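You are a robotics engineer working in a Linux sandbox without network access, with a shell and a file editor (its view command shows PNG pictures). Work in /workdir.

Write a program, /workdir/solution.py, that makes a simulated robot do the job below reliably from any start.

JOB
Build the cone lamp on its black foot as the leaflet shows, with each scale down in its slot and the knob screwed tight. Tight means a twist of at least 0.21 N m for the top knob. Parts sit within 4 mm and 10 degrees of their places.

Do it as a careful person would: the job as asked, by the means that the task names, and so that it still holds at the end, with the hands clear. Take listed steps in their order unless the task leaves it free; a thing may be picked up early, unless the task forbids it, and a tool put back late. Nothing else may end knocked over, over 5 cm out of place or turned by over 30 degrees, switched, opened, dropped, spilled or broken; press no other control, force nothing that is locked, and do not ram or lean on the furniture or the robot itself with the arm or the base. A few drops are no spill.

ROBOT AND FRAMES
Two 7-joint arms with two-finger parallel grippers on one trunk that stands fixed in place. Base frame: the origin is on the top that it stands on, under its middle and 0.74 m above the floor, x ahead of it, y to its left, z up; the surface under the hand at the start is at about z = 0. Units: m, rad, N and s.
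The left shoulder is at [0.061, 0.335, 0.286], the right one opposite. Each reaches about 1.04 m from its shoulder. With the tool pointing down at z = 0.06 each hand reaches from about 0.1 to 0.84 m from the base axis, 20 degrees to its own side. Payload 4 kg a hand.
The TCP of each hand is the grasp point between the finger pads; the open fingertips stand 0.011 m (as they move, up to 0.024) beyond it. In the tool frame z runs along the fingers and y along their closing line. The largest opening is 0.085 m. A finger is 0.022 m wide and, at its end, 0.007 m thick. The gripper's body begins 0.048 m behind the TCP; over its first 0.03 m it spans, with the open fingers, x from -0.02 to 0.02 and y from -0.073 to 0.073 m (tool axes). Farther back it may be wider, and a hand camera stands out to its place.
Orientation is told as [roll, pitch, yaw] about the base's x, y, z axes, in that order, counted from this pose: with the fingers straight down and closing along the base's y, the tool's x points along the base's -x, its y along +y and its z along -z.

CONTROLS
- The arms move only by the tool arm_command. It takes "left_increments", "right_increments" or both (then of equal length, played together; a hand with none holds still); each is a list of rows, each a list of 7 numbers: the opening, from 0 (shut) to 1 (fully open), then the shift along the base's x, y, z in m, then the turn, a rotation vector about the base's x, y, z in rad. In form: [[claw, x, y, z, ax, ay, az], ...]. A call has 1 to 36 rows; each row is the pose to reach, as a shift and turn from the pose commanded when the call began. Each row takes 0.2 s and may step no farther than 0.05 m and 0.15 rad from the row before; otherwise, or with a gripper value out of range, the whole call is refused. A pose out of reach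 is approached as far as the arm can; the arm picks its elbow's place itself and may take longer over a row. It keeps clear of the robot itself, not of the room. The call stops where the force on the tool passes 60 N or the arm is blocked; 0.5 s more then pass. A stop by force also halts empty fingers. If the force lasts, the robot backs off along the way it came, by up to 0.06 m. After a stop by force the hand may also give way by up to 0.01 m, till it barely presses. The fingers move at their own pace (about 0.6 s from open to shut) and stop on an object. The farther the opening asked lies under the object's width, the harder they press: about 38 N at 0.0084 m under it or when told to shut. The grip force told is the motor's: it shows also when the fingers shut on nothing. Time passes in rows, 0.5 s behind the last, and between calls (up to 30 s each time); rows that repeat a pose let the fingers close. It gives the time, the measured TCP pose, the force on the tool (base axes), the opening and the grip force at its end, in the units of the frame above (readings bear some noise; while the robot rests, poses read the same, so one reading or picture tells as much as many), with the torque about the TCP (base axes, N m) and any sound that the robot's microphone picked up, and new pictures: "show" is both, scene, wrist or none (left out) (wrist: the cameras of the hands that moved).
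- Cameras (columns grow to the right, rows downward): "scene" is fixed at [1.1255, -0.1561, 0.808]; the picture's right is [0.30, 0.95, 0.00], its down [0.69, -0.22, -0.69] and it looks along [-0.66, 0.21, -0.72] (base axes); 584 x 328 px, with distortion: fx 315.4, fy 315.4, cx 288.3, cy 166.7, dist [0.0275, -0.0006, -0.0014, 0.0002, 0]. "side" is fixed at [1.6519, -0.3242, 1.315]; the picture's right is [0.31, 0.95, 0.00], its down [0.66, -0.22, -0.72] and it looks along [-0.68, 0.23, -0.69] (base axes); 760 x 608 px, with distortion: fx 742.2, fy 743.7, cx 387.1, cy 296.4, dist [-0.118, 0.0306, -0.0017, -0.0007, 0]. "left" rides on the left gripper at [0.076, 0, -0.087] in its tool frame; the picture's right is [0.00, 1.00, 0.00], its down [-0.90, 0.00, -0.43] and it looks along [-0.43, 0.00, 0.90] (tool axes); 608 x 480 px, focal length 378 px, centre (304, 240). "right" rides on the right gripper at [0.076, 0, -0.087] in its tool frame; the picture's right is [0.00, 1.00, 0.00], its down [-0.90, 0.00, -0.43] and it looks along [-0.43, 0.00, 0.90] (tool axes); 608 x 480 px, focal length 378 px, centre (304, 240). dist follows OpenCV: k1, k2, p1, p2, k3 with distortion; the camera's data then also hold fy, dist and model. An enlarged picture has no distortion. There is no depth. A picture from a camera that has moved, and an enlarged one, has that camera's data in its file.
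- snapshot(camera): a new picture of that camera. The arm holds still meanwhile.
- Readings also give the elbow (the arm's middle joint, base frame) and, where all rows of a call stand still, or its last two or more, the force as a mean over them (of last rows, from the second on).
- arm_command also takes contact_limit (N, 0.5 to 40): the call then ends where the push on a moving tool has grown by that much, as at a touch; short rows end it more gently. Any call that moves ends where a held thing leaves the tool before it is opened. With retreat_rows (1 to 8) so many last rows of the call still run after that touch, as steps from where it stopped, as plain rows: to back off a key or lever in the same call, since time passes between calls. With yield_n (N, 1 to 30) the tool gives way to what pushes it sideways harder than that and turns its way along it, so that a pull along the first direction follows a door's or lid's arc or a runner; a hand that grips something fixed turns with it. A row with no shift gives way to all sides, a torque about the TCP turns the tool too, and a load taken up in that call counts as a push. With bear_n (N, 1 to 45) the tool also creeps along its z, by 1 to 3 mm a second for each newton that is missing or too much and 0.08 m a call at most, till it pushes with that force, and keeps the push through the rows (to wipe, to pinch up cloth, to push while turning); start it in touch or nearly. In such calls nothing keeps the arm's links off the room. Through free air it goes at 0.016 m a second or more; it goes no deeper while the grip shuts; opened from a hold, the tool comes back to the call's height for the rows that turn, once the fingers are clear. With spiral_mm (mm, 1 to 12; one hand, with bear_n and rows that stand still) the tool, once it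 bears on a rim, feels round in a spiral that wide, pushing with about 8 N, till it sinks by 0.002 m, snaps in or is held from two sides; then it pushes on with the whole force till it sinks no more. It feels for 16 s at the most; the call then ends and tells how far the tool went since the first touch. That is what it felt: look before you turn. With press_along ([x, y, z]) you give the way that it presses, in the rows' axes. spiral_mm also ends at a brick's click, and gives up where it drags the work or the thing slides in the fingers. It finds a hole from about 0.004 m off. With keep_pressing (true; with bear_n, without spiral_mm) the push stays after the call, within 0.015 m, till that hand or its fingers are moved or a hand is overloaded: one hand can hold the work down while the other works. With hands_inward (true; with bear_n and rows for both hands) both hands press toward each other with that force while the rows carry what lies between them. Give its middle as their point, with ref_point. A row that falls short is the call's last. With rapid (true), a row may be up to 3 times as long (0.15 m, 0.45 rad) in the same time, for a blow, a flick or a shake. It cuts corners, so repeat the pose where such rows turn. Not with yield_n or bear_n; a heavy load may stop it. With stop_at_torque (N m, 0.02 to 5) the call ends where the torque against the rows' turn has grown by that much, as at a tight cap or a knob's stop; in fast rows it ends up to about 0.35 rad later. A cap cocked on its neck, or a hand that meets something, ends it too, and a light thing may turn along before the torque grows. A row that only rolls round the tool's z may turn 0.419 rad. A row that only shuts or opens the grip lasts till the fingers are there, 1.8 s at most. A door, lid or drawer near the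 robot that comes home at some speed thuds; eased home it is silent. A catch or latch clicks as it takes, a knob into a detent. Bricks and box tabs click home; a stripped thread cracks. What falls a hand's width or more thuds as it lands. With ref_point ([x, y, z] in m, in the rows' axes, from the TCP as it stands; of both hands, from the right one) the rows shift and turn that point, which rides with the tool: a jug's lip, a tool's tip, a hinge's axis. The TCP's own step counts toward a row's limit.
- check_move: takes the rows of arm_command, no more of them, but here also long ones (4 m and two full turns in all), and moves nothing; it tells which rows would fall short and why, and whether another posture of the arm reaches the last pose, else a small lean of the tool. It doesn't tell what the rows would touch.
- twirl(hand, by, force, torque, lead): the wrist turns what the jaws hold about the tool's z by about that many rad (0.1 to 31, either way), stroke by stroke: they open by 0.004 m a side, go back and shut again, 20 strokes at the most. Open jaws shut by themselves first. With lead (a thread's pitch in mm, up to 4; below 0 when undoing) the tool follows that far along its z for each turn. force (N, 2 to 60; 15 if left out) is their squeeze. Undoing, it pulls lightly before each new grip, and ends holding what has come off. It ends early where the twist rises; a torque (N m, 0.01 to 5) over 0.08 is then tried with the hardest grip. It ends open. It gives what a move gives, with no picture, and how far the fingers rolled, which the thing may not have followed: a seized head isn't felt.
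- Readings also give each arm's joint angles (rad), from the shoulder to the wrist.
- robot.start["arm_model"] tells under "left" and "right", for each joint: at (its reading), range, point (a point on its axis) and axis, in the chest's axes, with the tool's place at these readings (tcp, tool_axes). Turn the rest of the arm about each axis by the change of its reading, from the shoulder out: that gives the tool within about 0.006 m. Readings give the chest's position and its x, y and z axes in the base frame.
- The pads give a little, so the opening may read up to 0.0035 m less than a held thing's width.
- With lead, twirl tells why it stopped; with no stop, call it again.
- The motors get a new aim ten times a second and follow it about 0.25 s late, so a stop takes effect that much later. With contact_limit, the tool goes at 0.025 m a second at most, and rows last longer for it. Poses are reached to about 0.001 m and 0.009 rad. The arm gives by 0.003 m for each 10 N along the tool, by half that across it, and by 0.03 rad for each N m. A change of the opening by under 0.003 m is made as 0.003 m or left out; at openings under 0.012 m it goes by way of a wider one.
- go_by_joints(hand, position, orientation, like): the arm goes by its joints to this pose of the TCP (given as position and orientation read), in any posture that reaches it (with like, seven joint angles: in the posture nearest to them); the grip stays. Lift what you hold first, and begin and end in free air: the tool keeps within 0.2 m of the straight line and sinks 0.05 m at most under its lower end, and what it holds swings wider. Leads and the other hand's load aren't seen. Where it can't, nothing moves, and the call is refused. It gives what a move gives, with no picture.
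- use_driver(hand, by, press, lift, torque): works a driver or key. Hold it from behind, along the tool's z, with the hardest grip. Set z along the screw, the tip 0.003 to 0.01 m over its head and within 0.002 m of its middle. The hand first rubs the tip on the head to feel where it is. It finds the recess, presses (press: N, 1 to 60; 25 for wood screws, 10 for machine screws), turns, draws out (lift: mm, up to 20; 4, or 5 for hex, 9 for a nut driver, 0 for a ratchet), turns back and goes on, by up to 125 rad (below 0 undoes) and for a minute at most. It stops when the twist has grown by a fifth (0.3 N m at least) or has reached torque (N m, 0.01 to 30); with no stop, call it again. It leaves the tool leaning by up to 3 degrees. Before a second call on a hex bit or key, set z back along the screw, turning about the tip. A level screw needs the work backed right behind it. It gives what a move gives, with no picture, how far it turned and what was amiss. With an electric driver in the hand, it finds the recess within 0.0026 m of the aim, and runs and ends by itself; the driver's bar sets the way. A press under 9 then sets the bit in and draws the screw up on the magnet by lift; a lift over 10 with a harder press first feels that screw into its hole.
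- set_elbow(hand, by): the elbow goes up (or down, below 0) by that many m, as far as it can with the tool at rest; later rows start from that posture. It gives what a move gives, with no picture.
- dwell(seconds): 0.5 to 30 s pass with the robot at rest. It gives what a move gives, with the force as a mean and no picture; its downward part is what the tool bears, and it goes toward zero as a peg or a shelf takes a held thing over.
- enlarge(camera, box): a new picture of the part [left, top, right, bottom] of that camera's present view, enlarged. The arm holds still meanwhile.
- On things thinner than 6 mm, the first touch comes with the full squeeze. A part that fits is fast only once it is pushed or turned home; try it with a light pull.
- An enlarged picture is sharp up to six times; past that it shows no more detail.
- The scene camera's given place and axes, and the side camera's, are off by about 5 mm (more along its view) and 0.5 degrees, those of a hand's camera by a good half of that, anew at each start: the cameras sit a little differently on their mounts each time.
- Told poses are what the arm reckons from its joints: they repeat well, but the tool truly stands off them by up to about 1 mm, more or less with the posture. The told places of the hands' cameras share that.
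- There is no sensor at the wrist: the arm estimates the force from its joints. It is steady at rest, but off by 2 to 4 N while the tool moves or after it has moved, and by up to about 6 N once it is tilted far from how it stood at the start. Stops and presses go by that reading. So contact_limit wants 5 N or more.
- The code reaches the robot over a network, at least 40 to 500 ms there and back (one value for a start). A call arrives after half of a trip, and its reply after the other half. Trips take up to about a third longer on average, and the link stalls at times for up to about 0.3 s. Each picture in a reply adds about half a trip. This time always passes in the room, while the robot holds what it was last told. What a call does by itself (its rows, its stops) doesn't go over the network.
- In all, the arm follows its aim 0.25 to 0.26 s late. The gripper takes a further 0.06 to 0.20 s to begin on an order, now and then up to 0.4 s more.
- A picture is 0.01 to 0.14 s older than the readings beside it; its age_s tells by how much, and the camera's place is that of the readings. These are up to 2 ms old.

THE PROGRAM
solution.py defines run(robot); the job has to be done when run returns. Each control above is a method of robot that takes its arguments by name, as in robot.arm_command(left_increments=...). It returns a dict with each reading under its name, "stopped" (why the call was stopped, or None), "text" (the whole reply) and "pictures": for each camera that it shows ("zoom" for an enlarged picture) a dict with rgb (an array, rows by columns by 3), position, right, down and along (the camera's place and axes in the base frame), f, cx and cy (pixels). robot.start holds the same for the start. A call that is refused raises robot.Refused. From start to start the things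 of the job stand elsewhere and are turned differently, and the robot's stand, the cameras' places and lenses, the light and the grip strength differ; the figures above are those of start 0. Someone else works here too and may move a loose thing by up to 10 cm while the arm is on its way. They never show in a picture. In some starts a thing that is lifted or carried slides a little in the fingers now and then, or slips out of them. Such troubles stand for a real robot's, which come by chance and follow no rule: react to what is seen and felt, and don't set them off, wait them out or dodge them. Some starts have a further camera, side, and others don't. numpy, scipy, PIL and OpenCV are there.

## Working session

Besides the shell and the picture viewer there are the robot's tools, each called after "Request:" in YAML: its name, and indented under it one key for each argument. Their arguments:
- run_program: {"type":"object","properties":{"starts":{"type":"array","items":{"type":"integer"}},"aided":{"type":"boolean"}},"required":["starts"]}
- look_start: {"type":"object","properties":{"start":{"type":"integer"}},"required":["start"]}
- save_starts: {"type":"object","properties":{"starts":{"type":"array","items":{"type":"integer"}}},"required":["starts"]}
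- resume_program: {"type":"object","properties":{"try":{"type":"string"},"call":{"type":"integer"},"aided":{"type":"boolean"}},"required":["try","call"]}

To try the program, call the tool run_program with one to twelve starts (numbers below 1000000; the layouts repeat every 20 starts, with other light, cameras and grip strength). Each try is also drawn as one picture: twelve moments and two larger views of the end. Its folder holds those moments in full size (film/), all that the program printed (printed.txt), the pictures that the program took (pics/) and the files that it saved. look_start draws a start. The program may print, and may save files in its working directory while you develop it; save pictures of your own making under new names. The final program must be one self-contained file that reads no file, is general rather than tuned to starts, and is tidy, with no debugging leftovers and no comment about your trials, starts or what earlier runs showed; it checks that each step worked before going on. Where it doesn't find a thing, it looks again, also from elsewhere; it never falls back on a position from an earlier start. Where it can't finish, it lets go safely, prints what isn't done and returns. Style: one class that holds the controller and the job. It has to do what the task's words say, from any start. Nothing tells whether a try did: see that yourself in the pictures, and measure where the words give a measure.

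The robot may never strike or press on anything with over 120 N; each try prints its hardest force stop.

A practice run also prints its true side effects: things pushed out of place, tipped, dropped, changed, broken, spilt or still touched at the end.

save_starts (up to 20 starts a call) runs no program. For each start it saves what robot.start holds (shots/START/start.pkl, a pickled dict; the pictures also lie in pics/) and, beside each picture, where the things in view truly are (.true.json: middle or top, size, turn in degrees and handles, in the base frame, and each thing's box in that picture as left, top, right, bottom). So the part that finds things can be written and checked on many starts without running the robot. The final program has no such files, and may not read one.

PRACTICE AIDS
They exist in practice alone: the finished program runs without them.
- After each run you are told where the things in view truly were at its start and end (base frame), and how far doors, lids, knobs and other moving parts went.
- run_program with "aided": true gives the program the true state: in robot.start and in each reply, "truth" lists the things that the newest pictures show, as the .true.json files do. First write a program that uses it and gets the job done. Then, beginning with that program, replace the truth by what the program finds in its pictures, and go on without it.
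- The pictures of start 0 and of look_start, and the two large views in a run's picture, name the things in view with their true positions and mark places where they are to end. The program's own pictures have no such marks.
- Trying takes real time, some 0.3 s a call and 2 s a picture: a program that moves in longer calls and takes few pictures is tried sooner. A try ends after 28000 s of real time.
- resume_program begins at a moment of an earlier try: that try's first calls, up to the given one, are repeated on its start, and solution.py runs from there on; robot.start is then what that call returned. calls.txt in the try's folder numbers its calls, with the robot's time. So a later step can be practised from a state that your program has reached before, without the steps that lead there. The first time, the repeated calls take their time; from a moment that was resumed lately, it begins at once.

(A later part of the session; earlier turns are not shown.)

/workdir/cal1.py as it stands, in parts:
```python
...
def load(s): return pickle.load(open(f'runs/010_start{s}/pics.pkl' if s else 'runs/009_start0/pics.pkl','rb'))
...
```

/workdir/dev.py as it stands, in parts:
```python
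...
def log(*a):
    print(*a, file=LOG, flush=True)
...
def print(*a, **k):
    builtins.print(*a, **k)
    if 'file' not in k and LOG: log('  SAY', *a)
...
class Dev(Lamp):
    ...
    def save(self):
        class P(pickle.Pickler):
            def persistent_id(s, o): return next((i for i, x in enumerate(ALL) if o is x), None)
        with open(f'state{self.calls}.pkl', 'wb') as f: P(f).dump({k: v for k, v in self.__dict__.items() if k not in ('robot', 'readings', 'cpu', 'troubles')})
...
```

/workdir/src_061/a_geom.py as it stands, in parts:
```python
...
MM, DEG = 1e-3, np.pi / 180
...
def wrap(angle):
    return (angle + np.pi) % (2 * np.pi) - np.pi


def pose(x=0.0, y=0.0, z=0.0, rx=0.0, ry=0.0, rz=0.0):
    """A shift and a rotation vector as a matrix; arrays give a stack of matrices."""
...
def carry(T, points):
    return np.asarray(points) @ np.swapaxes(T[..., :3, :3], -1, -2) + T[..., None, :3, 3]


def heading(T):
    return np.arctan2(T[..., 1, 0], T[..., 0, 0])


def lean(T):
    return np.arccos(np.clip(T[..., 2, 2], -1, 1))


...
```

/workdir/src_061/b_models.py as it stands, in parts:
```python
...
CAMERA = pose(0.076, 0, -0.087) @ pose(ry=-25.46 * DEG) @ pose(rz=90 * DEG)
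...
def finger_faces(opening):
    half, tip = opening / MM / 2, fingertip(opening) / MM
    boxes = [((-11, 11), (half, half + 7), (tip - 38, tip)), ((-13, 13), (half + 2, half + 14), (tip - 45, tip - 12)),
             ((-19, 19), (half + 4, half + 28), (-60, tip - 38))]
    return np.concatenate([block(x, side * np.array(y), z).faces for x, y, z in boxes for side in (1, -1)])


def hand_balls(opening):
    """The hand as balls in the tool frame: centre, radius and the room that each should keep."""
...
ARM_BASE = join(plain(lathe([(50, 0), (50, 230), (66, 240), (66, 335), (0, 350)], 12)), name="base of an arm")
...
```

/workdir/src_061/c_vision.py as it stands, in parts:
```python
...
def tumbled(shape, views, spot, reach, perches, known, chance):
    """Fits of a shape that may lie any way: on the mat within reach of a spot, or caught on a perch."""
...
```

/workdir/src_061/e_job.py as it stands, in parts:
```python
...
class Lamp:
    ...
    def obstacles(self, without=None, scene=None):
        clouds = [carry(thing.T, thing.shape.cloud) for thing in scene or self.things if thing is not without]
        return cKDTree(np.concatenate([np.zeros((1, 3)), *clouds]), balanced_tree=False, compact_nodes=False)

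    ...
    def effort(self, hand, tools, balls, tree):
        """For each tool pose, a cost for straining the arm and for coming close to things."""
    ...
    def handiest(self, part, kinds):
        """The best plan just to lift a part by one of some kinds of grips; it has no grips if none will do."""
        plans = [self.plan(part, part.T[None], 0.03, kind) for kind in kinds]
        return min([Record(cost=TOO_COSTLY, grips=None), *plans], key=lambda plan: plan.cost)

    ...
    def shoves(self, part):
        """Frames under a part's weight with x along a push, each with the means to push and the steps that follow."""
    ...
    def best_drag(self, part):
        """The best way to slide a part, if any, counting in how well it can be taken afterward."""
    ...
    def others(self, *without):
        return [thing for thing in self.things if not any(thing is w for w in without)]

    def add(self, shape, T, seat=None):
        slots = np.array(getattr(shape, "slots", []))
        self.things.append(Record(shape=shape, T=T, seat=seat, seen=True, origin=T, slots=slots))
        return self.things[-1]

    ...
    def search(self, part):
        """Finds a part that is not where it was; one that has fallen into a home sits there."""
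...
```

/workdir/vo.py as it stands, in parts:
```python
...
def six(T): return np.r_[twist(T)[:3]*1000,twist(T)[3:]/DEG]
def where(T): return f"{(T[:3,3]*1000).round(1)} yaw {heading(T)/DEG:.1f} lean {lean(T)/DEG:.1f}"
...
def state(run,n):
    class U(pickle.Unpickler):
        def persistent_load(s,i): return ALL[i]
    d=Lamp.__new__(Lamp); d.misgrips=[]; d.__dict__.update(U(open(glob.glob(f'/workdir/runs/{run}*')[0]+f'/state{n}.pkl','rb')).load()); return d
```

View /workdir/v/a.png

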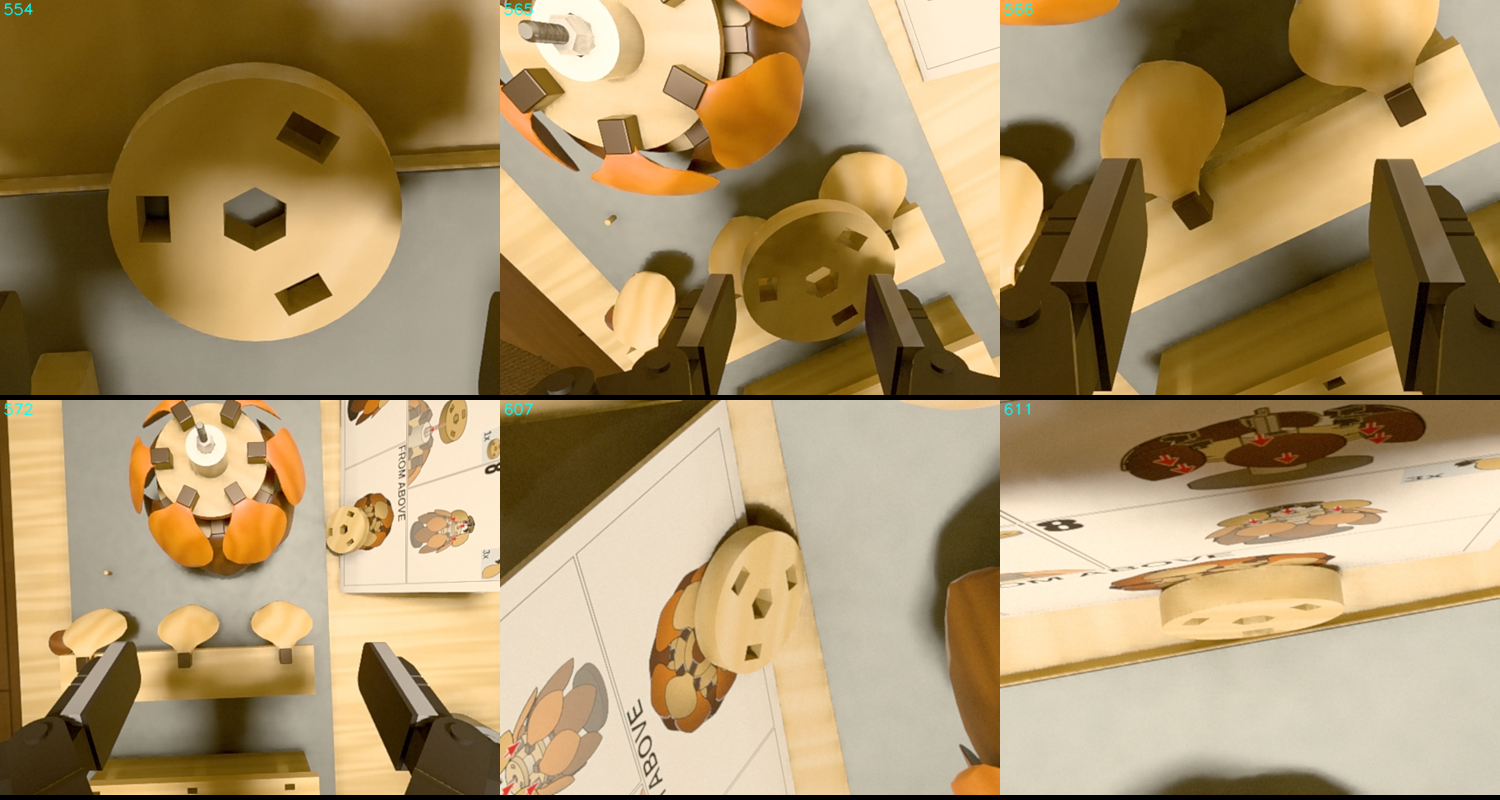

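```bash
cd /workdir; cat st.py; echo ------; cat t66.py; echo ------; cat dev.py; echo ------; cat t47.py; ls runs/052_start160 | grep state | tr '\n' ' '
```

```text
import sys,glob,re,collections,numpy as np
D=collections.defaultdict(list); miss=collections.Counter(); puts=collections.Counter()
for f in sorted(sum((glob.glob(f'/workdir/runs/{r}*/log.txt') for r in sys.argv[1:]),[])):
    L=open(f).read().split('\n'); run=f.split('/')[-2]; step=''
    for i,l in enumerate(L):
        if l and l[0]!=' ': step=l.split(' #')[0]
        m=re.match(r'\s+(locate|refine|detect) (.*) v(\d+) .* share ([\d.]+) n (\d+)',l)
        if m:
            s,n=float(m[4]),int(m[5]); k=m[1]+' '+m[2]
            if m[2]=='held':
                if m[1]=='refine': continue
                s=max(s,float(re.search(r'share ([\d.]+)',L[i-1])[1])); k='held in '+step
            D[k].append((round(s*n/(n+25),2),f'{run[2:3]}_{run.split("start")[1]}v{m[3]}'))
for k in sorted(D):
    a=sorted(D[k]); print(f'{k:34s} n={len(a):3d} med {a[len(a)//2][0]:.2f} low',*[f'{x}@{w}' for x,w in a[:3]])
------
from t65 import *
import re
def chain(d,part):
    out=[]
    for k in range(3):
        if min(d.plan(part,part.T[None],.03,g).cost for g in (part.shape.steep_grips,))<TOO_COSTLY or d.makeshift(part): return out+['OK']
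        b=d.best_drag(part)
        if not b: return out+['X']
        c=inv(d.kit)@b.poses[-1]@inv(part.T)@d.kit; w=(b.poses[-1]-part.T)[:3,3]@d.kit[:3,:3]*1000
        out.append(f"{b.cost:.0f}{b.hand.name[0]}"+f"({w[0]:.0f},{w[1]:.0f},{heading(c)/DEG:.0f}d)"); part.T=b.poses[-1]
    return out
def job(a):
    d=state(*a); part=[s for s in sum(d.scales,[]) if not s.seat][0]; d.misgrips=[]; d.things=d.others(*[s for s in d.scales[1] if s.seat is d.racks[1] and part.shape is s.shape]); t=time.process_time()
    K=inv(d.kit)@part.T; m=carry(K,part.shape.cloud).mean(0)-K[:3,3]
    return f"{a[0][9:]}/{a[1]} {(K[:2,3]*1000).round()} leaf {np.arctan2(m[1],m[0])/DEG:.0f} lean {lean(K)/DEG:.0f}: {' '.join(chain(d,part))} {time.process_time()-t:.0f}s"
if __name__=='__main__':
    cases=[]
    for f in sorted(glob.glob('runs/057*/log.txt'))+['runs/051_start125/log.txt','runs/050_start130/log.txt']:
        run=f.split('/')[1]; last=None
        for n in sorted(int(s.split('state')[-1][:-4]) for s in glob.glob(f'runs/{run}/state*')):
            d=state(run,n); p=[s for s in sum(d.scales,[]) if not s.seat and getattr(s,'seen',True) and 0<s.T[2,3]<.07]
            if p and (last is None or not d.sits(p[0].T,last,.01,.3)): cases.append((run,n)); last=p[0].T
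    cases=[c for c in cases if str(c[1]) in sys.argv[1:] or len(sys.argv)<2]
    with mp.Pool(2) as p:
        for r in p.imap(job,cases): print(r,flush=True)
------


# ======== DEV
import sys, time, traceback, pickle, os
from PIL import Image
np.set_printoptions(precision=1, suppress=True, linewidth=200)
LOG = None
def log(*a):
    print(*a, file=LOG, flush=True)
def six(T): return np.r_[twist(T)[:3] * 1000, twist(T)[3:] / DEG]
def where(T): return f"{(T[:3,3]*1000).round(1)} yaw {heading(T)/DEG:.1f} lean {lean(T)/DEG:.1f}"
def draw(v, shape, T, im, others=()):
    E = visible(v, shape, T, others)
    if len(E) < 1: return
    f = probe(v, E, T, 2); e = misfit(v, E, T, f); ok = (np.abs(e) < 1.2) & (f[2] > .3)
    for u, o in zip(project(v, carry(T, E[:, :3])), ok): cv2.circle(im, (int(u[0]*16), int(u[1]*16)), 14, (0,255,0) if o else (255,0,255), -1, cv2.LINE_AA, 4)
import builtins
def print(*a, **k):
    builtins.print(*a, **k)
    if 'file' not in k and LOG: log('  SAY', *a)
_refine, _locate, _detect = refine, locate, detect
DEPTH = [0]
def _wrap(f, tag):
    def g(shape, *a, **k):
        DEPTH[0] += 1
        try: r = f(shape, *a, **k)
        finally: DEPTH[0] -= 1
        out = r
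        if tag == 'tumbled': r = max(r, key=weight, default=NO_FIT)
        if DEPTH[0] == 0 and LOG and len(a[0] if tag in ('detect', 'tumbled') else a[1]) and shape is not POST_TIP and not (shape is FOOT_RIM and tag != 'detect'):
            views = a[0] if tag in ('detect', 'tumbled') else a[1]
            d = where(r.T) if tag in ('detect', 'tumbled') else six(inv(a[0]) @ r.T)
            if tag == 'tumbled': d = f"{(r.T[:3,3]*1000).round()} {Rotation.from_matrix(r.T[:3,:3]).as_euler('ZYX',degrees=True).round()} weight {weight(r):.2f}"
            log(f"    {tag} {getattr(shape,'name','held')} v{views[-1].n} {d} share {r.share:.2f} n {r.count}")
            others = a[-1] if isinstance(a[-1], list) else ()
            for v in views:
                if not hasattr(v, 'im'): v.im = (255*(v.rgb/255.)**(1/1.4)).astype(np.uint8)
                if tag != 'locate' or hasattr(shape, 'name'):
                    draw(v, shape, r.T, v.im, others)
                Image.fromarray(v.im).save(f'v{v.n}.jpg', quality=88)
        return out
    return g
refine, locate, detect = _wrap(_refine, 'refine'), _wrap(_locate, 'locate'), _wrap(_detect, 'detect')
tumbled = _wrap(tumbled, 'tumbled')
ALL = [FOOT, SLEEVE, KNOB, LEAFLET, *RINGS, *SCALES, *(r.board for r in RACKS), PEG, ARM_BASE]
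class Dev(Lamp):
    calls = 0; nv = 0
    def call(self, control, **k):
        r = Lamp.call(self, control, **k); self.calls += 1
        if control == 'arm_command':
            h = self.hands['right_increments' in k]
            print(self.calls, h.name, *r[h.name + '_joint angles'], '|', *r[h.name + '_position'], '|', *posture(h.shoulder, self.tcp(h)).round(2), '|', *r[h.name + '_elbow'], file=JOINTS, flush=True)
        extra = [l for l in r['text'].split('\n') if l.strip() and not l.startswith(('left_', 'right_', 'chest', 't:', 'left joints', 'right joints', 'stopped in row', 'hardest press', 'stops so far'))]
        if control not in ('snapshot', 'enlarge') and (r.get('stopped') or extra): log(f"      #{self.calls} {control} {(r.get('stopped') or '').replace('the force on the tool changed by as much as was asked; the commanded pose now lies on the row'+chr(39)+'s line, as far along as the tool got','touch')} {extra}")
        return r
    def save(self):
        class P(pickle.Pickler):
            def persistent_id(s, o): return next((i for i, x in enumerate(ALL) if o is x), None)
        with open(f'state{self.calls}.pkl', 'wb') as f: P(f).dump({k: v for k, v in self.__dict__.items() if k not in ('robot', 'readings', 'cpu', 'troubles')})
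    def restore(self, path):
        class U(pickle.Unpickler):
            def persistent_load(s, i): return ALL[i]
        self.__dict__.update(U(open(path, 'rb')).load())
        for t in self.things: t.__dict__.setdefault('seen', True)
    def look(self, hand, *things, **k):
        v = Lamp.look(self, hand, *things, **k); self.nv += 1; v.n = self.nv
        pickle.dump(dict(rgb=v.rgb, T=v.T, told=v.told, f=v.f, centre=v.centre, fingers=v.fingers, tcp=self.tcp(hand), hand=hand.name, hold=hand.hold if hand.load else None,
                         things=[(t.shape.name, t.T) for t in self.things]), open(f'v{v.n}.pkl', 'wb'))
        return v
    def feel(self, hand, goal, *a, **k):
        r = Lamp.feel(self, hand, goal, *a, **k); T = self.tcp(hand)
        log(f"    feel #{self.calls} {r} off {(T[:3,3]-goal[:3,3])*1000} F {np.array(self.readings[hand.name+'_force'])} M {np.array(self.readings[hand.name+'_wrist_torque'])*10}")
        return r
    def grasp(self, hand, *a):
        r = Lamp.grasp(self, hand, *a)
        log(f"    grip {r} w {self.width(hand)*1000:.1f} f {self.readings[hand.name+'_finger_force']} F {np.array(self.readings[hand.name+'_force'])}")
        return r
    def plan(self, part, *a, **k):
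        p = Lamp.plan(self, part, *a, **k)
        if sys._getframe(1).f_code.co_name not in ('take', 'make_reachable', 'set_aside', 'retrieve'): pass
        elif p.cost < np.inf: log(f"   plan {part.shape.name} at {where(part.T)}: {p.hand.name} cost {p.cost:.1f} tool lean {180-lean(part.T@p.grip)/DEG:.0f} lift {p.lift*1000} posture {posture(p.hand.shoulder, part.T@p.grip)[3:]}")
        else: log(f"   plan {part.shape.name} at {where(part.T)}: none")
        return p
    def proof(self, part, T):
        r = Lamp.proof(self, part, T); log(f'   proof {part.shape.name} {where(r[1])} kit {carry(inv(self.kit),r[1][None,:3,3])*1000} moved {norm((r[1]-T)[:3,3])*1000:.1f} {r[0]:.2f}'); return r
    def calibrate(self, hand):
        Lamp.calibrate(self, hand); log(f"  cal {hand.name} mount {twist(hand.mount)*1000} post {where(self.foot.T)}")
def _step(name):
    def g(self, *a, **k):
        log(f"{name} {a[0].shape.name if a and hasattr(a[0],'shape') and hasattr(a[0].shape,'name') else ''} #{self.calls} t={self.readings['t']:.0f} cpu={time.process_time()-self.cpu:.0f}")
        if name in ('thread', 'insert_scale', 'set_knob', 'tighten_knob', 'review', 'clear_round_foot', 'retrieve'): self.save()
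        return getattr(Lamp, name)(self, *a, **k)
    setattr(Dev, name, g)
for _n in STEPS: _step(_n)
def run(robot):
    global LOG, JOINTS
    JOINTS = open('joints.txt', 'w')
    cv2.setNumThreads(1); LOG = open('log.txt', 'w')
    d = Dev(robot); d.cpu = time.process_time()
    try: MAIN(d)
    except Exception: log(traceback.format_exc()); print('EXC', traceback.format_exc().strip().split('\n')[-1])
    log(f"end #{d.calls} t={d.readings['t']:.0f} cpu={time.process_time()-d.cpu:.0f}")
------
from vo import *
import re
runs={}
for f in sorted(glob.glob('runs/0[345]*/log.txt')):
    m=re.search(r'clear_round_foot  #(\d+)',open(f).read()); r=f.split('/')[1]
    if m and open(f).read(6)=='survey' and os.path.exists(f'runs/{r}/v15.pkl') and int(r[:3])>=32 and os.path.exists(f'runs/{r}/state{m[1]}.pkl'): runs[r]=int(m[1])
ims=[];names=[];seen=set()
for r,n in sorted(runs.items(),key=lambda a:int(a[0].split('start')[1])%20):
    d=state(r,n); views=[V(r,k) for k in (1,2,3,9,15)]; k=int(r.split('start')[1])%20
    for v in views: v.T=v.told@d.hands[v.hand=='right'].mount
    if k in seen: continue
    seen.add(k)
    x,y=np.meshgrid(np.arange(-.3,.4,.002),np.arange(-.14,-.34,-.002)); P=carry(d.kit,np.stack([x,y,0*x],-1).reshape(-1,3))
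    ims.append(cv2.remap(views[3].rgb,project(views[3],P).reshape(*x.shape,2).astype(np.float32),None,cv2.INTER_LINEAR)); names.append(k)
sheet(ims,4,352,102,names)
state128.pkl state153.pkl state184.pkl state208.pkl state233.pkl state257.pkl state283.pkl state305.pkl state326.pkl state418.pkl state439.pkl state444.pkl state469.pkl state499.pkl state523.pkl state548.pkl state572.pkl state597.pkl state623.pkl state628.pkl state652.pkl state675.pkl state698.pkl state727.pkl state732.pkl state74.pkl state754.pkl state98.pkl 
```

```bash
cd /workdir; cat x14.py; echo -----; cat inj.py; echo ----; cat vo.py; echo ----; cat sm2.sh; echo; cat ed.py; cat off.py
```

```text
def inject(d, rng):
    """d.doom=part: it is let fall after a random number of rows of its next carry"""
    plain_move=d.move; d.doom=None; d.rows=0
    def move(hand,poses,**k):
        if hand.load is not None and hand.load is d.doom and not k and hand.aim[2,3]>.05:
            if len(poses)>=d.rows:
                d.doom=None; plain_move(hand,poses[:max(d.rows,1)])
                part=hand.load; log('DROP',part.shape.name,where(part.T),'kit',carry(inv(d.kit),part.T[None,:3,3])*1000); hand.load=None
                hand.opening=hand.grips.width+0.012; plain_move(hand,np.array([hand.aim]*4)); hand.load=part; d.lose(hand)
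            d.rows-=len(poses)
        return plain_move(hand,poses,**k)
    d.__dict__['move']=move
def _save(self):
    class P(pickle.Pickler):
        def persistent_id(s, o): return next((i for i, x in enumerate(ALL) if o is x), None)
    with open(f'state{self.calls}.pkl', 'wb') as f: P(f).dump({k: v for k, v in self.__dict__.items() if k not in ('robot', 'readings', 'cpu', 'troubles', 'move', 'grasp')})
Dev.save=_save
def _drags(self,part):
    self.save(); b=Lamp.best_drag(self,part)
    if not b: log('   drags none'); return b
    K=inv(self.kit)@b.poses[-1]
    log(f'   drags {b.cost:.0f}{b.hand.name[0]}{"H"*b.hooked} way {(b.ways[-1][:3,3]@self.kit[:3,:3]*1000)[:2].round()} tilt {180-lean(b.ends[0])/DEG:.0f} to {(K[:2,3]*1000).round()} yaw {heading(b.poses[-1])/DEG:.0f}'); return b
Dev.best_drag=_drags
def quiet():
    global print
    print=lambda *a,**k: builtins.print(*a,**k) if 'file' in k else log('  SAY',*a)
def MAIN(d):
    quiet(); rng=np.random.default_rng(int(d.robot.start['pictures']['left']['rgb'].astype(int).sum())); inject(d,rng)
    plain=d.grasp
    def grasp(hand,part,*a):
        r=plain(hand,part,*a); d.doom=None; d.late=False
        if r and rng.random()<(0.08 if is_scale(part) else 0.2 if part.shape.fold==6 else 0.45):
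            if rng.random()<.25: d.late=True
            else: d.doom=part; d.rows=int(rng.integers(2,11))
        return r
    d.__dict__['grasp']=grasp
    def hover(self,hand,*a):
        r=Lamp.hover(self,hand,*a)
        if self.late: self.late=False; self.doom=hand.load; self.rows=0; self.glide(hand,hand.aim)
        return r
    Dev.hover=hover
    d.build()
-----
def inject(d, rng):
    """d.doom=part: it is let fall after a random number of rows of its next carry"""
    plain_move=d.move; d.doom=None; d.rows=0
    def move(hand,poses,**k):
        if hand.load is not None and hand.load is d.doom and not k and hand.aim[2,3]>.05:
            if len(poses)>=d.rows:
                d.doom=None; plain_move(hand,poses[:max(d.rows,1)])
                part=hand.load; log('DROP',part.shape.name,where(part.T),'kit',carry(inv(d.kit),part.T[None,:3,3])*1000); hand.load=None
                hand.opening=hand.grips.width+0.012; plain_move(hand,np.array([hand.aim]*4)); hand.load=part; d.lose(hand)
            d.rows-=len(poses)
        return plain_move(hand,poses,**k)
    d.__dict__['move']=move
def _save(self):
    class P(pickle.Pickler):
        def persistent_id(s, o): return next((i for i, x in enumerate(ALL) if o is x), None)
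    with open(f'state{self.calls}.pkl', 'wb') as f: P(f).dump({k: v for k, v in self.__dict__.items() if k not in ('robot', 'readings', 'cpu', 'troubles', 'move', 'grasp')})
Dev.save=_save
def _drags(self,part):
    r=list(Lamp.drags(self,part)); b=min(r,key=lambda c:c.cost); self.save()
    log(f'   drags {part.shape.name} kit {carry(inv(self.kit),part.T[None,:3,3])*1000} cost {b.cost:.1f} {b.hand.name} hooked {b.hooked} way {b.way@self.kit[:3,:3]*1000} lean {180-lean(b.ends[0])/DEG:.0f}'); return r
Dev.drags=_drags
def quiet():
    global print
    print=lambda *a,**k: builtins.print(*a,**k) if 'file' in k else log('  SAY',*a)
def rounds(d,rng,part,height,count):
    def again():
        places=pose(z=height, rz=np.arange(30,390,60) * DEG); rise=POST_TOP+.014-height
        d.make_reachable(part, d.foot.T@places, rise)
        plan=d.take(part, d.foot.T@places, rise)
        if d.armed: d.armed=False; d.doom=part; d.rows=int(rng.integers(3,30)); d.hover(plan.hand,d.foot,places[plan.index],rise); d.rows=0; d.glide(plan.hand,plan.hand.aim)
        home=pose(*d.kit[:2,3])@pose(rz=heading(d.kit))@pose(rng.uniform(-.08,.14),.13,MAT_TOP)@pose(rz=np.arange(12)*30*DEG)
        d.set_down(plan.hand,home if d.ease(plan.hand,home).min()<3 and d.crowd(part).query(home[0,:2,3])[0]>.036 else d.free_places(part))
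    for k in range(count):
        log('ROUND',part.shape.name,k); d.armed=True; d.attempt(again); log('RECOVERED')
----
"""offline access to the views that dev.py saved"""
import os
os.environ["OPENBLAS_NUM_THREADS"]="1"
import pickle,glob,sys
from PIL import Image
exec(compile(''.join(open(f).read() for f in sorted(glob.glob('/workdir/src/[a-e]_*.py'))),'src','exec'))
np.set_printoptions(precision=2,suppress=True,linewidth=200);cv2.setNumThreads(1)
SHAPES={s.name:s for s in(FOOT,SLEEVE,KNOB,*RINGS,*SCALES,LEAFLET,PEG,ARM_BASE,RACKS[0].board)}
def V(run,n):
    d=pickle.load(open(glob.glob(f'/workdir/runs/{run}*')[0]+f'/v{n}.pkl','rb'));v=Record(**d);v.slopes={}
    v.root=cv2.GaussianBlur(np.sqrt(v.rgb.astype(np.float32)+8),(0,0),0.8);return v
def six(T): return np.r_[twist(T)[:3]*1000,twist(T)[3:]/DEG]
def where(T): return f"{(T[:3,3]*1000).round(1)} yaw {heading(T)/DEG:.1f} lean {lean(T)/DEG:.1f}"
def draw(v,shape,T,im=None,gain=1.4,others=(),r=14):
    if im is None: im=(255*(v.rgb/255.)**(1/gain)).astype(np.uint8)
    E=visible(v,shape,T,others)
    if len(E)<1: return im
    f=probe(v,E,T,2);e=misfit(v,E,T,f);ok=(np.abs(e)<1.2)&(f[2]>.3)
    for u,o in zip(project(v,carry(T,E[:,:3])),ok): cv2.circle(im,(int(u[0]*16),int(u[1]*16)),r,(0,255,0) if o else (255,0,255),-1,cv2.LINE_AA,4)
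    return im
def sheet(ims,cols=3,w=608,h=480,names=None):
    out=np.zeros((h*((len(ims)+cols-1)//cols),w*cols,3),np.uint8)
    for i,im in enumerate(ims):
        k=min(w/im.shape[1],h/im.shape[0]);im=cv2.resize(im,None,fx=k,fy=k,interpolation=cv2.INTER_AREA)[:h,:w].copy()
        if names: cv2.putText(im,str(names[i]),(3,14),0,.45,(0,255,255),1,cv2.LINE_AA)
        out[h*(i//cols):h*(i//cols)+im.shape[0],w*(i%cols):w*(i%cols)+im.shape[1]]=im
    Image.fromarray(out).save('/workdir/v/a.png')
def fitparams(make,p0,views,Ts,free,reach=(2,1,.6,.4),others=()):
    """make(p)->shape with the same number of edges; Ts one per view or a single one; free: indices of pose coords"""
    p=np.array(p0,float);n=len(p);one=not isinstance(Ts,list);Ts=[Ts] if one else Ts
    for r in reach:
        S=make(p);dE=[]
        for i in range(n):
            q=p.copy();q[i]+=1e-4;dE.append((make(q).edges-S.edges)/1e-4)
        dE=np.array(dE);obs=[]
        S.edges=np.c_[S.edges,np.arange(len(S.edges))]
        for k,v in enumerate(views):
            T=Ts[0 if one else k];E=visible(v,S,T,others)
            if len(E)<8: continue
            idx=E[:,13].astype(int);E=E[:,:13];f=probe(v,E,T,max(2,r*MM*resolution(v,T)));obs.append((v,0 if one else k,idx,f))
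        def P(x,k):
            s=np.zeros(6);s[free]=x[n+k*len(free):n+(k+1)*len(free)]*1e-3;return Ts[k]@pose(*s)
        def res(x):
            E=S.edges[:,:13]+np.tensordot(x[:n],dE,1)
            return np.concatenate([misfit(v,E[idx],P(x,k),f)*f[2]/np.sqrt(f[2]**2+.5) for v,k,idx,f in obs]+[x[:n]*.05])
        x=least_squares(res,np.zeros(n+len(free)*len(Ts)),loss='cauchy',f_scale=.7).x;p+=x[:n];Ts=[P(x,k) for k in range(len(Ts))]
    return p,(Ts[0] if one else Ts)
ALL = [FOOT, SLEEVE, KNOB, LEAFLET, *RINGS, *SCALES, *(r.board for r in RACKS), PEG, ARM_BASE]
def state(run,n):
    class U(pickle.Unpickler):
        def persistent_load(s,i): return ALL[i]
    d=Lamp.__new__(Lamp); d.misgrips=[]; d.__dict__.update(U(open(glob.glob(f'/workdir/runs/{run}*')[0]+f'/state{n}.pkl','rb')).load()); return d
----
#!/bin/bash
for f in /workdir/runs/$1*/log.txt; do echo "== $(basename $(dirname $f))"; grep -E '^(DROP|GIVE|   drags|   proof|  SAY|hand_over|uncover|lay_down|MEDIUM|Trace)|passed its limit' $f | grep -v slipped | sed -E 's/\[[-0-9. ]+\] yaw/yaw/; s/(medium|large|small) scale //; s/([0-9]{2,})\.[0-9]?/\1/g; s/ +/ /g; s/SAY Trying again/AGAIN/; s/moved [0-9.]+ //; s/hooked False //; s/drags kit \[\[[^]]*\]\]/drags/; s/\[\[ ?/[/; s/ ?\]\]/]/; s/kit //' | uniq | cut -c1-70 | head -${2:-16} | tr '\n' ';'; echo; done

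def sub(path, old, new, n=1):
    s=open(path).read(); assert s.count(old)>=1, (path, old); assert n==0 or s.count(old)==n, (path, old, s.count(old)); open(path,'w').write(s.replace(old,new))
def cut(path, first, upto, new):
    s=open(path).read(); a=s.index(first); b=s.index(upto,a) if upto else len(s); open(path,'w').write(s[:a]+new+s[b:])
A,B,C,D,E='src/a_geom.py','src/b_models.py','src/c_vision.py','src/d_arm.py','src/e_job.py'
"""offline helpers"""
import pickle,json,glob,sys,os
os.environ["OPENBLAS_NUM_THREADS"]="1"
from PIL import Image
_src=''.join(open(f).read() for f in sorted(glob.glob('/workdir/src/[a-c]_*.py')))
exec(compile(_src,'src','exec'))
np.set_printoptions(precision=2,suppress=True,linewidth=200)
ML=pose(*np.array([0.39,.2,-2.77,-.33,-1.82,.36])*1e-3);MR=pose(*np.array([2.8,1.57,4.72,7.3,4.96,-2.61])*1e-3)
def mkview(p,M=np.eye(4)):
    T=np.eye(4);T[:3,:3]=Rotation.from_matrix(np.array([p['right'],p['down'],p['along']]).T).as_matrix();T[:3,3]=p['position']
    return Record(rgb=p['rgb'],told=T,T=T@M,f=p['f'],centre=np.array([p['cx'],p['cy']])-.5,root=cv2.GaussianBlur(np.sqrt(p['rgb'].astype(np.float32)+8),(0,0),0.8),slopes={},fingers=np.zeros((0,3,3)))
def L(run,n,M): return mkview(pickle.load(open(f'runs/{run}/{n}.pkl','rb')),M)
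def draw(v,shape,T,im=None,gain=1.5,others=(),r=14):
    if im is None: im=(255*(v.rgb/255.)**(1/gain)).astype(np.uint8)
    E=visible(v,shape,T,others)
    if len(E)<1: return im
    f=probe(v,E,T,2);e=misfit(v,E,T,f);ok=(np.abs(e)<1.2)&(f[2]>.3)
    for u,o in zip(project(v,carry(T,E[:,:3])),ok): cv2.circle(im,(int(u[0]*16),int(u[1]*16)),r,(0,255,0) if o else (255,0,255),-1,cv2.LINE_AA,4)
    return im
def sheet(ims,cols=3,w=608,h=480,names=None):
    out=np.zeros((h*((len(ims)+cols-1)//cols),w*cols,3),np.uint8)
    for i,im in enumerate(ims):
        k=min(w/im.shape[1],h/im.shape[0]);im=cv2.resize(im,None,fx=k,fy=k,interpolation=cv2.INTER_AREA)[:h,:w].copy()
        if names: cv2.putText(im,str(names[i]),(3,14),0,.45,(0,255,255),1,cv2.LINE_AA)
        out[h*(i//cols):h*(i//cols)+im.shape[0],w*(i%cols):w*(i%cols)+im.shape[1]]=im
    Image.fromarray(out).save('/workdir/v/a.png')
def load(s): return pickle.load(open(f'runs/010_start{s}/pics.pkl' if s else 'runs/009_start0/pics.pkl','rb'))
def hview(p,M=np.eye(4),w=0.085):
    v=mkview(p,M);v.fingers=carry(v.told@inv(CAMERA),finger_faces(w));return v
cv2.setNumThreads(1)
```

```bash
cd /workdir; time python t47.py; cat t48.py | head -60; echo ----; cat t49.py | head -60
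```

```text
from vo import *
import re
runs={}
for f in sorted(glob.glob('runs/0[345]*/log.txt')):
    m=re.search(r'clear_round_foot  #(\d+)',open(f).read()); r=f.split('/')[1]
    if m and open(f).read(6)=='survey' and os.path.exists(f'runs/{r}/v15.pkl') and int(r[:3])>=32 and os.path.exists(f'runs/{r}/state{m[1]}.pkl'): runs[r]=int(m[1])
def make(p):
    w,h,cx,cs,r,ln=p
    a=outline(oblong((-210,210),(0,297),0),0); a.edges=a.edges[::3].copy(); a.edges[:,0]*=w/210; a.edges[:,1]*=h/297
    b=outline(polygon(33,0)[::-1],1); b.edges[:,:2]=b.edges[:,:2]*r/33+np.array([cx,cs])*MM
    return join(moved(pose(rx=(90+ln)*DEG),join(a,b)),name='leaflet')
P=eval(sys.argv[1]); ims=[]
for r,n in sorted(runs.items(),key=lambda a:int(a[0].split('start')[1])%20)[::int(sys.argv[2])]:
    d=state(r,n); views=[V(r,k) for k in (1,2,3,15,9)]; k=int(r.split('start')[1])%20
    for v in views: v.T=v.told@d.hands[v.hand=='right'].mount
    T=d.kit@pose(.05,-.22,.005); S=make(P)
    f=locate(S,T,views,T@spread(x=(.13,4*MM),y=(.05,4*MM),rz=(.25,.02)),(.01,.01,.002,.01,1e-4,.05),4*MM)
    print(k,r,six(inv(d.kit)@f.T).round(),round(f.share,2),f.count,end=' ')
    if len(sys.argv)>3: print(fitparams(make,P,views,f.T,[0,1,5],reach=(8,5,3,2))[0],end='')
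    print(); ims+=[draw(v,S,f.T) for v in views[-2:]]
sheet(ims[:6],3,450,355)
----
from vo import *
d=state('052_start160',305); v=V('052_start160',45); e=state('052_start160',326)
hand=d.hands[v.hand=='right']; ring=d.rings[0]
part=[s for s,t in zip(d.scales[0],e.scales[0]) if not t.seat][0]
print('scale',where(part.T))
waiting=[s for s in d.scales[0] if s.seat is not ring]
print([[round(p.cost,1) for p in d.plans(s,ring.T@d.vacant(ring),.02)] for s in waiting])
hand.load=part; part.seat=None; hand.grips=part.shape.grips
def why(hand,tools,balls,tree):
    for T in tools:
        c=carry(T,balls[:,:3]); g=tree.query(c)[0]-balls[:,3]; k=np.argmin(g/balls[:,4])
        print('   strain',strain(hand.shoulder,T).round(1),posture(hand.shoulder,T),'ball',(balls[k]*1000).round(1),'gap',round(g[k]*1000,1), 'eff', d.effort(hand,T[None],balls,tree).round(1))
for hold in (v.hold,e.hands[v.hand=='right'].hold):
  hand.hold=hold; print('tip',six(inv(hand.hold)@pose(z=fingertip(.012))@inv(tool(np.pi))))
  for base,slot in d.homes(part):
    print(base.shape.name, six(base.T@slot).round(),end='')
    tools=pose(z=np.array([0,.02]))@base.T@slot@inv(hand.hold)
    why(hand,tools[:1],hand_balls(hand.grips.width),d.obstacles(part))
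real	0m6.707s
user	0m3.876s
sys	0m0.395s
```

View /workdir/v/a.png

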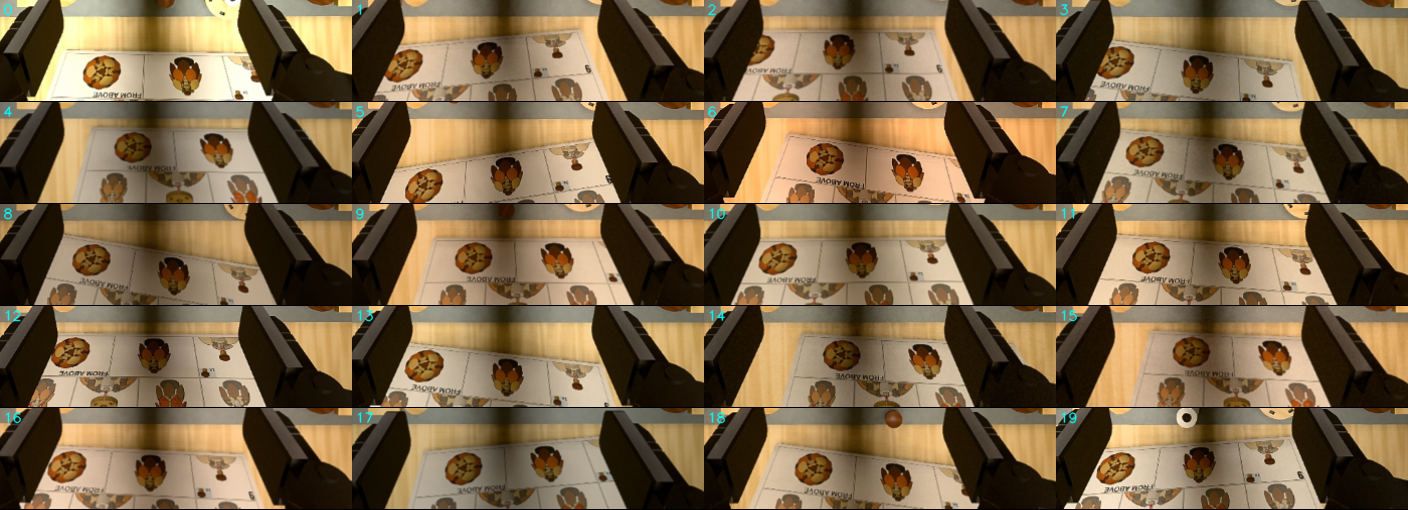

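```bash
cd /workdir; grep -n "^thread\|^set_knob" runs/054_start215/log.txt; cat > t80.py <<'E'
from vo import *
import json,re,time
def pic(run,n,M=np.eye(4)):
    f=sorted(glob.glob(f'runs/{run}/pics/{n:03d}_*.png'))[0]; p=json.load(open(f[:-3]+'json')); rgb=np.array(Image.open(f).convert('RGB'))
    T=pose(*p['position']);T[:3,:3]=Rotation.from_matrix(np.c_[p['right'],p['down'],p['along']]).as_matrix()
    return Record(rgb=rgb,told=T,T=T@M,f=p['f'],centre=np.array([p['cx'],p['cy']])-.5,root=cv2.GaussianBlur(np.sqrt(rgb.astype(np.float32)+8),(0,0),0.8),slopes={},fingers=carry(T@inv(CAMERA),finger_faces(.085)))
def before(run,step):
    return state(run,int(re.search(step+r' +#(\d+)',open(f'runs/{run}/log.txt').read())[1]))
def scene():
    d=before('054_start215','thread small ring')
    for h in d.hands: d.add(ARM_BASE,pose(*h.shoulder[:2]))
    return d
if __name__=='__main__':
    d=scene(); views=[pic('062_start275',n) for n in (607,611,616,623)]; part=d.rings[2]
    fits=tumbled(part.shape,views,np.array([.307,-.111]),.02,[part.T],d.others(part),np.random.default_rng(0)); f=max(fits,key=weight)
    print(where(f.T),f.share,six(inv(d.kit)@f.T)); np.save('ring275.npy',f.T); part.T=f.T
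    P=carry(inv(d.kit)@f.T,part.shape.cloud)*1000; print(P.min(0),P.max(0)); print('foot',six(inv(d.kit)@d.foot.T))
    print(d.handiest(part,[part.shape.grips]).cost, d.best_drag(part))
    balls,everything=hand_balls(0),d.obstacles()
    for (frame,means,steps),hand in itertools.product(d.shoves(part),d.hands):
        e=d.effort(hand,frame@means.tools,balls,d.obstacles(part) if means.hooked else everything)
        if e.min()<60: print(round(wrap(heading(frame)-heading(d.kit))/DEG),hand.name[0],means.hooked,e.min().round(1),round(180-lean(frame@means.tools[e.argmin()])/DEG),end=' | ')
E
time python t80.py
```

```text
26:thread sleeve #74 t=121 cpu=18
34:thread sleeve #84 t=155 cpu=20
65:thread large ring #136 t=255 cpu=24
222:thread medium ring #335 t=621 cpu=33
241:thread medium ring #353 t=655 cpu=35
371:thread small ring #536 t=965 cpu=43
390:thread small ring #552 t=998 cpu=46
545:set_knob  #820 t=1495 cpu=91
[ 349.8 -162.8   49.5] yaw -50.7 lean 98.6 0.32901280671610295 [  30.43 -198.74   49.47  -97.68   13.95    6.  ]
[   1.48 -203.54   19.45] [  60.01 -184.54   78.14]
foot [ -0.68 -39.89   0.     0.     0.    29.98]
40 namespace(cost=np.float64(6.595888014645194), hand=namespace(name='right', side=-1, shoulder=array([ 0.06, -0.34,  0.29]), mount=array([[ 1.  ,  0.  ,  0.01, -0.  ],
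       [-0.  ,  1.  , -0.  , -0.  ],
       [-0.01,  0.  ,  1.  , -0.  ],
       [ 0.  ,  0.  ,  0.  ,  1.  ]]), opening=0.085, load=None, hold=array([[-0.24,  0.88,  0.42, -0.01],
       [ 0.96,  0.26, -0.  ,  0.  ],
       [-0.11,  0.4 , -0.91,  0.04],
       [ 0.  ,  0.  ,  0.  ,  1.  ]]), grips=namespace(tools=array([[[-1.  ,  0.  ,  0.  , -0.  ],
        [ 0.  ,  1.  ,  0.  ,  0.  ],
        [-0.  ,  0.  , -1.  ,  0.04],
        [ 0.  ,  0.  ,  0.  ,  1.  ]],

       [[-0.97, -0.26,  0.  , -0.  ],
        [-0.26,  0.97,  0.  , -0.  ],
        [-0.  ,  0.  , -1.  ,  0.04],
        [ 0.  ,  0.  ,  0.  ,  1.  ]],

       [[-0.87, -0.5 ,  0.  , -0.  ],
        [-0.5 ,  0.87,  0.  , -0.  ],
        [-0.  ,  0.  , -1.  ,  0.04],
        [ 0.  ,  0.  ,  0.  ,  1.  ]],

       ...,

       [[-0.64,  0.71,  0.3 , -0.  ],
        [ 0.64,  0.71, -0.3 ,  0.  ],
        [-0.42,  0.  , -0.91,  0.04],
        [ 0.  ,  0.  ,  0.  ,  1.  ]],

       [[-0.78,  0.5 ,  0.37, -0.  ],
        [ 0.45,  0.87, -0.21,  0.  ],
        [-0.42,  0.  , -0.91,  0.04],
        [ 0.  ,  0.  ,  0.  ,  1.  ]],

       [[-0.88,  0.26,  0.41, -0.  ],
        [ 0.23,  0.97, -0.11,  0.  ],
        [-0.42,  0.  , -0.91,  0.04],
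        [ 0.  ,  0.  ,  0.  ,  1.  ]]], shape=(96, 4, 4)), costs=array([1.7, 0.2, 1.7, 0.2, 1.7, 0.2, 1.7, 0.2, 1.7, 0.2, 1.7, 0.2, 1.7, 0.2, 1.7, 0.2, 1.7, 0.2, 1.7, 0.2, 1.7, 0.2, 1.7, 0.2, 1.5, 0. , 1.5, 0. , 1.5, 0. , 1.5, 0. , 1.5, 0. , 1.5, 0. , 1.5, 0. ,
       1.5, 0. , 1.5, 0. , 1.5, 0. , 1.5, 0. , 1.5, 0. , 2. , 0.5, 2. , 0.5, 2. , 0.5, 2. , 0.5, 2. , 0.5, 2. , 0.5, 2. , 0.5, 2. , 0.5, 2. , 0.5, 2. , 0.5, 2. , 0.5, 2. , 0.5, 2.5, 1. , 2.5, 1. ,
       2.5, 1. , 2.5, 1. , 2.5, 1. , 2.5, 1. , 2.5, 1. , 2.5, 1. , 2.5, 1. , 2.5, 1. , 2.5, 1. , 2.5, 1. ]), width=0.03), aim=array([[ 0.98,  0.17,  0.  ,  0.42],
       [ 0.17, -0.98,  0.  , -0.42],
       [ 0.  , -0.  , -1.  ,  0.4 ],
       [ 0.  ,  0.  ,  0.  ,  1.  ]]), trust=8), hooked=True, ends=array([[[-0.38,  0.74, -0.55,  0.37],
        [ 0.83,  0.54,  0.15, -0.17],
        [ 0.41, -0.41, -0.82,  0.07],
        [ 0.  ,  0.  ,  0.  ,  1.  ]],

       [[-0.38,  0.74, -0.55,  0.37],
        [ 0.83,  0.54,  0.15, -0.17],
        [ 0.41, -0.41, -0.82,  0.09],
        [ 0.  ,  0.  ,  0.  ,  1.  ]]]), ways=array([[[ 1.  ,  0.  ,  0.  ,  0.  ],
        [ 0.  ,  1.  ,  0.  , -0.  ],
        [ 0.  ,  0.  ,  1.  , -0.  ],
        [ 0.  ,  0.  ,  0.  ,  1.  ]],

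       [[ 1.  ,  0.  ,  0.  ,  0.01],
        [ 0.  ,  1.  ,  0.  , -0.  ],
        [ 0.  ,  0.  ,  1.  , -0.  ],
        [ 0.  ,  0.  ,  0.  ,  1.  ]],

       [[ 1.  ,  0.  ,  0.  ,  0.02],
        [ 0.  ,  1.  ,  0.  , -0.01],
        [ 0.  ,  0.  ,  1.  , -0.  ],
        [ 0.  ,  0.  ,  0.  ,  1.  ]],

       [[ 1.  ,  0.  ,  0.  ,  0.04],
        [ 0.  ,  1.  ,  0.  , -0.01],
        [ 0.  ,  0.  ,  1.  , -0.  ],
        [ 0.  ,  0.  ,  0.  ,  1.  ]],

       [[ 1.  ,  0.  ,  0.  ,  0.05],
        [ 0.  ,  1.  ,  0.  , -0.01],
        [ 0.  ,  0.  ,  1.  , -0.  ],
        [ 0.  ,  0.  ,  0.  ,  1.  ]],

       [[ 1.  ,  0.  ,  0.  ,  0.06],
        [ 0.  ,  1.  ,  0.  , -0.02],
        [ 0.  ,  0.  ,  1.  , -0.  ],
        [ 0.  ,  0.  ,  0.  ,  1.  ]],

       [[ 1.  ,  0.  ,  0.  ,  0.07],
        [ 0.  ,  1.  ,  0.  , -0.02],
        [ 0.  ,  0.  ,  1.  , -0.  ],
        [ 0.  ,  0.  ,  0.  ,  1.  ]],

       [[ 1.  ,  0.  ,  0.  ,  0.08],
        [ 0.  ,  1.  ,  0.  , -0.02],
        [ 0.  ,  0.  ,  1.  , -0.  ],
        [ 0.  ,  0.  ,  0.  ,  1.  ]],

       [[ 1.  ,  0.  ,  0.  ,  0.1 ],
        [ 0.  ,  1.  ,  0.  , -0.03],
        [ 0.  ,  0.  ,  1.  , -0.  ],
        [ 0.  ,  0.  ,  0.  ,  1.  ]],

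       [[ 1.  ,  0.  ,  0.  ,  0.11],
        [ 0.  ,  1.  ,  0.  , -0.03],
        [ 0.  ,  0.  ,  1.  , -0.  ],
        [ 0.  ,  0.  ,  0.  ,  1.  ]],

       [[ 1.  ,  0.  ,  0.  ,  0.12],
        [ 0.  ,  1.  ,  0.  , -0.03],
        [ 0.  ,  0.  ,  1.  , -0.  ],
        [ 0.  ,  0.  ,  0.  ,  1.  ]],

       [[ 1.  ,  0.  ,  0.  ,  0.13],
        [ 0.  ,  1.  ,  0.  , -0.04],
        [ 0.  ,  0.  ,  1.  , -0.  ],
        [ 0.  ,  0.  ,  0.  ,  1.  ]],

       [[ 1.  ,  0.  ,  0.  ,  0.15],
        [ 0.  ,  1.  ,  0.  , -0.04],
        [ 0.  ,  0.  ,  1.  , -0.  ],
        [ 0.  ,  0.  ,  0.  ,  1.  ]],

       [[ 1.  ,  0.  ,  0.  ,  0.16],
        [ 0.  ,  1.  ,  0.  , -0.04],
        [ 0.  ,  0.  ,  1.  , -0.  ],
        [ 0.  ,  0.  ,  0.  ,  1.  ]]]), poses=array([[[ 0.62, -0.25,  0.75,  0.35],
        [-0.76,  0.06,  0.65, -0.16],
        [-0.21, -0.97, -0.15,  0.05],
        [ 0.  ,  0.  ,  0.  ,  1.  ]],

       [[ 0.62, -0.25,  0.75,  0.36],
        [-0.76,  0.06,  0.65, -0.17],
        [-0.21, -0.97, -0.15,  0.05],
        [ 0.  ,  0.  ,  0.  ,  1.  ]],

       [[ 0.62, -0.25,  0.75,  0.37],
        [-0.76,  0.06,  0.65, -0.17],
        [-0.21, -0.97, -0.15,  0.05],
        [ 0.  ,  0.  ,  0.  ,  1.  ]],

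       [[ 0.62, -0.25,  0.75,  0.39],
        [-0.76,  0.06,  0.65, -0.17],
        [-0.21, -0.97, -0.15,  0.05],
        [ 0.  ,  0.  ,  0.  ,  1.  ]],

       [[ 0.62, -0.25,  0.75,  0.4 ],
        [-0.76,  0.06,  0.65, -0.18],
        [-0.21, -0.97, -0.15,  0.05],
        [ 0.  ,  0.  ,  0.  ,  1.  ]],

       [[ 0.62, -0.25,  0.75,  0.41],
        [-0.76,  0.06,  0.65, -0.18],
        [-0.21, -0.97, -0.15,  0.05],
        [ 0.  ,  0.  ,  0.  ,  1.  ]],

       [[ 0.62, -0.25,  0.75,  0.42],
        [-0.76,  0.06,  0.65, -0.18],
        [-0.21, -0.97, -0.15,  0.05],
        [ 0.  ,  0.  ,  0.  ,  1.  ]],

       [[ 0.62, -0.25,  0.75,  0.43],
        [-0.76,  0.06,  0.65, -0.19],
        [-0.21, -0.97, -0.15,  0.05],
        [ 0.  ,  0.  ,  0.  ,  1.  ]],

       [[ 0.62, -0.25,  0.75,  0.45],
        [-0.76,  0.06,  0.65, -0.19],
        [-0.21, -0.97, -0.15,  0.05],
        [ 0.  ,  0.  ,  0.  ,  1.  ]],

       [[ 0.62, -0.25,  0.75,  0.46],
        [-0.76,  0.06,  0.65, -0.19],
        [-0.21, -0.97, -0.15,  0.05],
        [ 0.  ,  0.  ,  0.  ,  1.  ]],

       [[ 0.62, -0.25,  0.75,  0.47],
        [-0.76,  0.06,  0.65, -0.19],
        [-0.21, -0.97, -0.15,  0.05],
        [ 0.  ,  0.  ,  0.  ,  1.  ]],

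       [[ 0.62, -0.25,  0.75,  0.48],
        [-0.76,  0.06,  0.65, -0.2 ],
        [-0.21, -0.97, -0.15,  0.05],
        [ 0.  ,  0.  ,  0.  ,  1.  ]],

       [[ 0.62, -0.25,  0.75,  0.49],
        [-0.76,  0.06,  0.65, -0.2 ],
        [-0.21, -0.97, -0.15,  0.05],
        [ 0.  ,  0.  ,  0.  ,  1.  ]],

       [[ 0.62, -0.25,  0.75,  0.51],
        [-0.76,  0.06,  0.65, -0.2 ],
        [-0.21, -0.97, -0.15,  0.05],
        [ 0.  ,  0.  ,  0.  ,  1.  ]]]))
0 r True 0.0 35 | 15 l True 0.2 35 | 15 r True 0.0 35 | 30 r True 0.0 35 | 45 r False 2.6 45 | 45 l True 0.2 35 | 45 r True 0.0 35 | 60 r False 1.3 45 | 60 r True 0.0 35 | 75 r False 0.4 45 | 75 l True 0.2 35 | 75 r True 0.0 35 | 90 r False 0.2 45 | 90 l True 0.8 35 | 90 r True 0.0 35 | 105 r False 0.2 45 | 105 l True 55.1 35 | 105 r True 0.0 35 | 120 r False 0.1 45 | 120 l True 0.5 35 | 120 r True 0.0 35 | 135 r False 0.6 62 | 135 l True 55.1 35 | 135 r True 0.6 45 | 150 l False 58.5 45 | 150 r False 0.5 45 | 150 l True 59.4 35 | 150 r True 0.4 35 | 165 r False 56.6 62 | 165 l True 57.6 45 | 165 r True 0.6 45 | -180 l False 3.9 25 | -180 r False 3.9 25 | -180 l True 59.4 35 | -180 r True 0.4 35 | -165 l False 55.4 25 | -165 r False 0.7 45 | -165 l True 57.6 45 | -165 r True 0.6 45 | -150 l True 59.4 35 | -150 r True 0.4 35 | -135 l True 57.6 45 | -135 r True 0.6 45 | -120 l True 59.4 35 | -120 r True 0.4 35 | -105 r True 4.4 35 | -90 r True 58.3 45 | -75 r True 0.0 35 | -60 r True 0.0 35 | -45 l True 0.2 35 | -45 r True 0.0 35 | -30 r True 0.0 35 | -15 l False 57.0 0 | -15 r False 56.5 8 | -15 l True 0.2 35 | -15 r True 0.0 35 | 
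real	0m31.422s
user	0m30.473s
sys	0m0.615s
```

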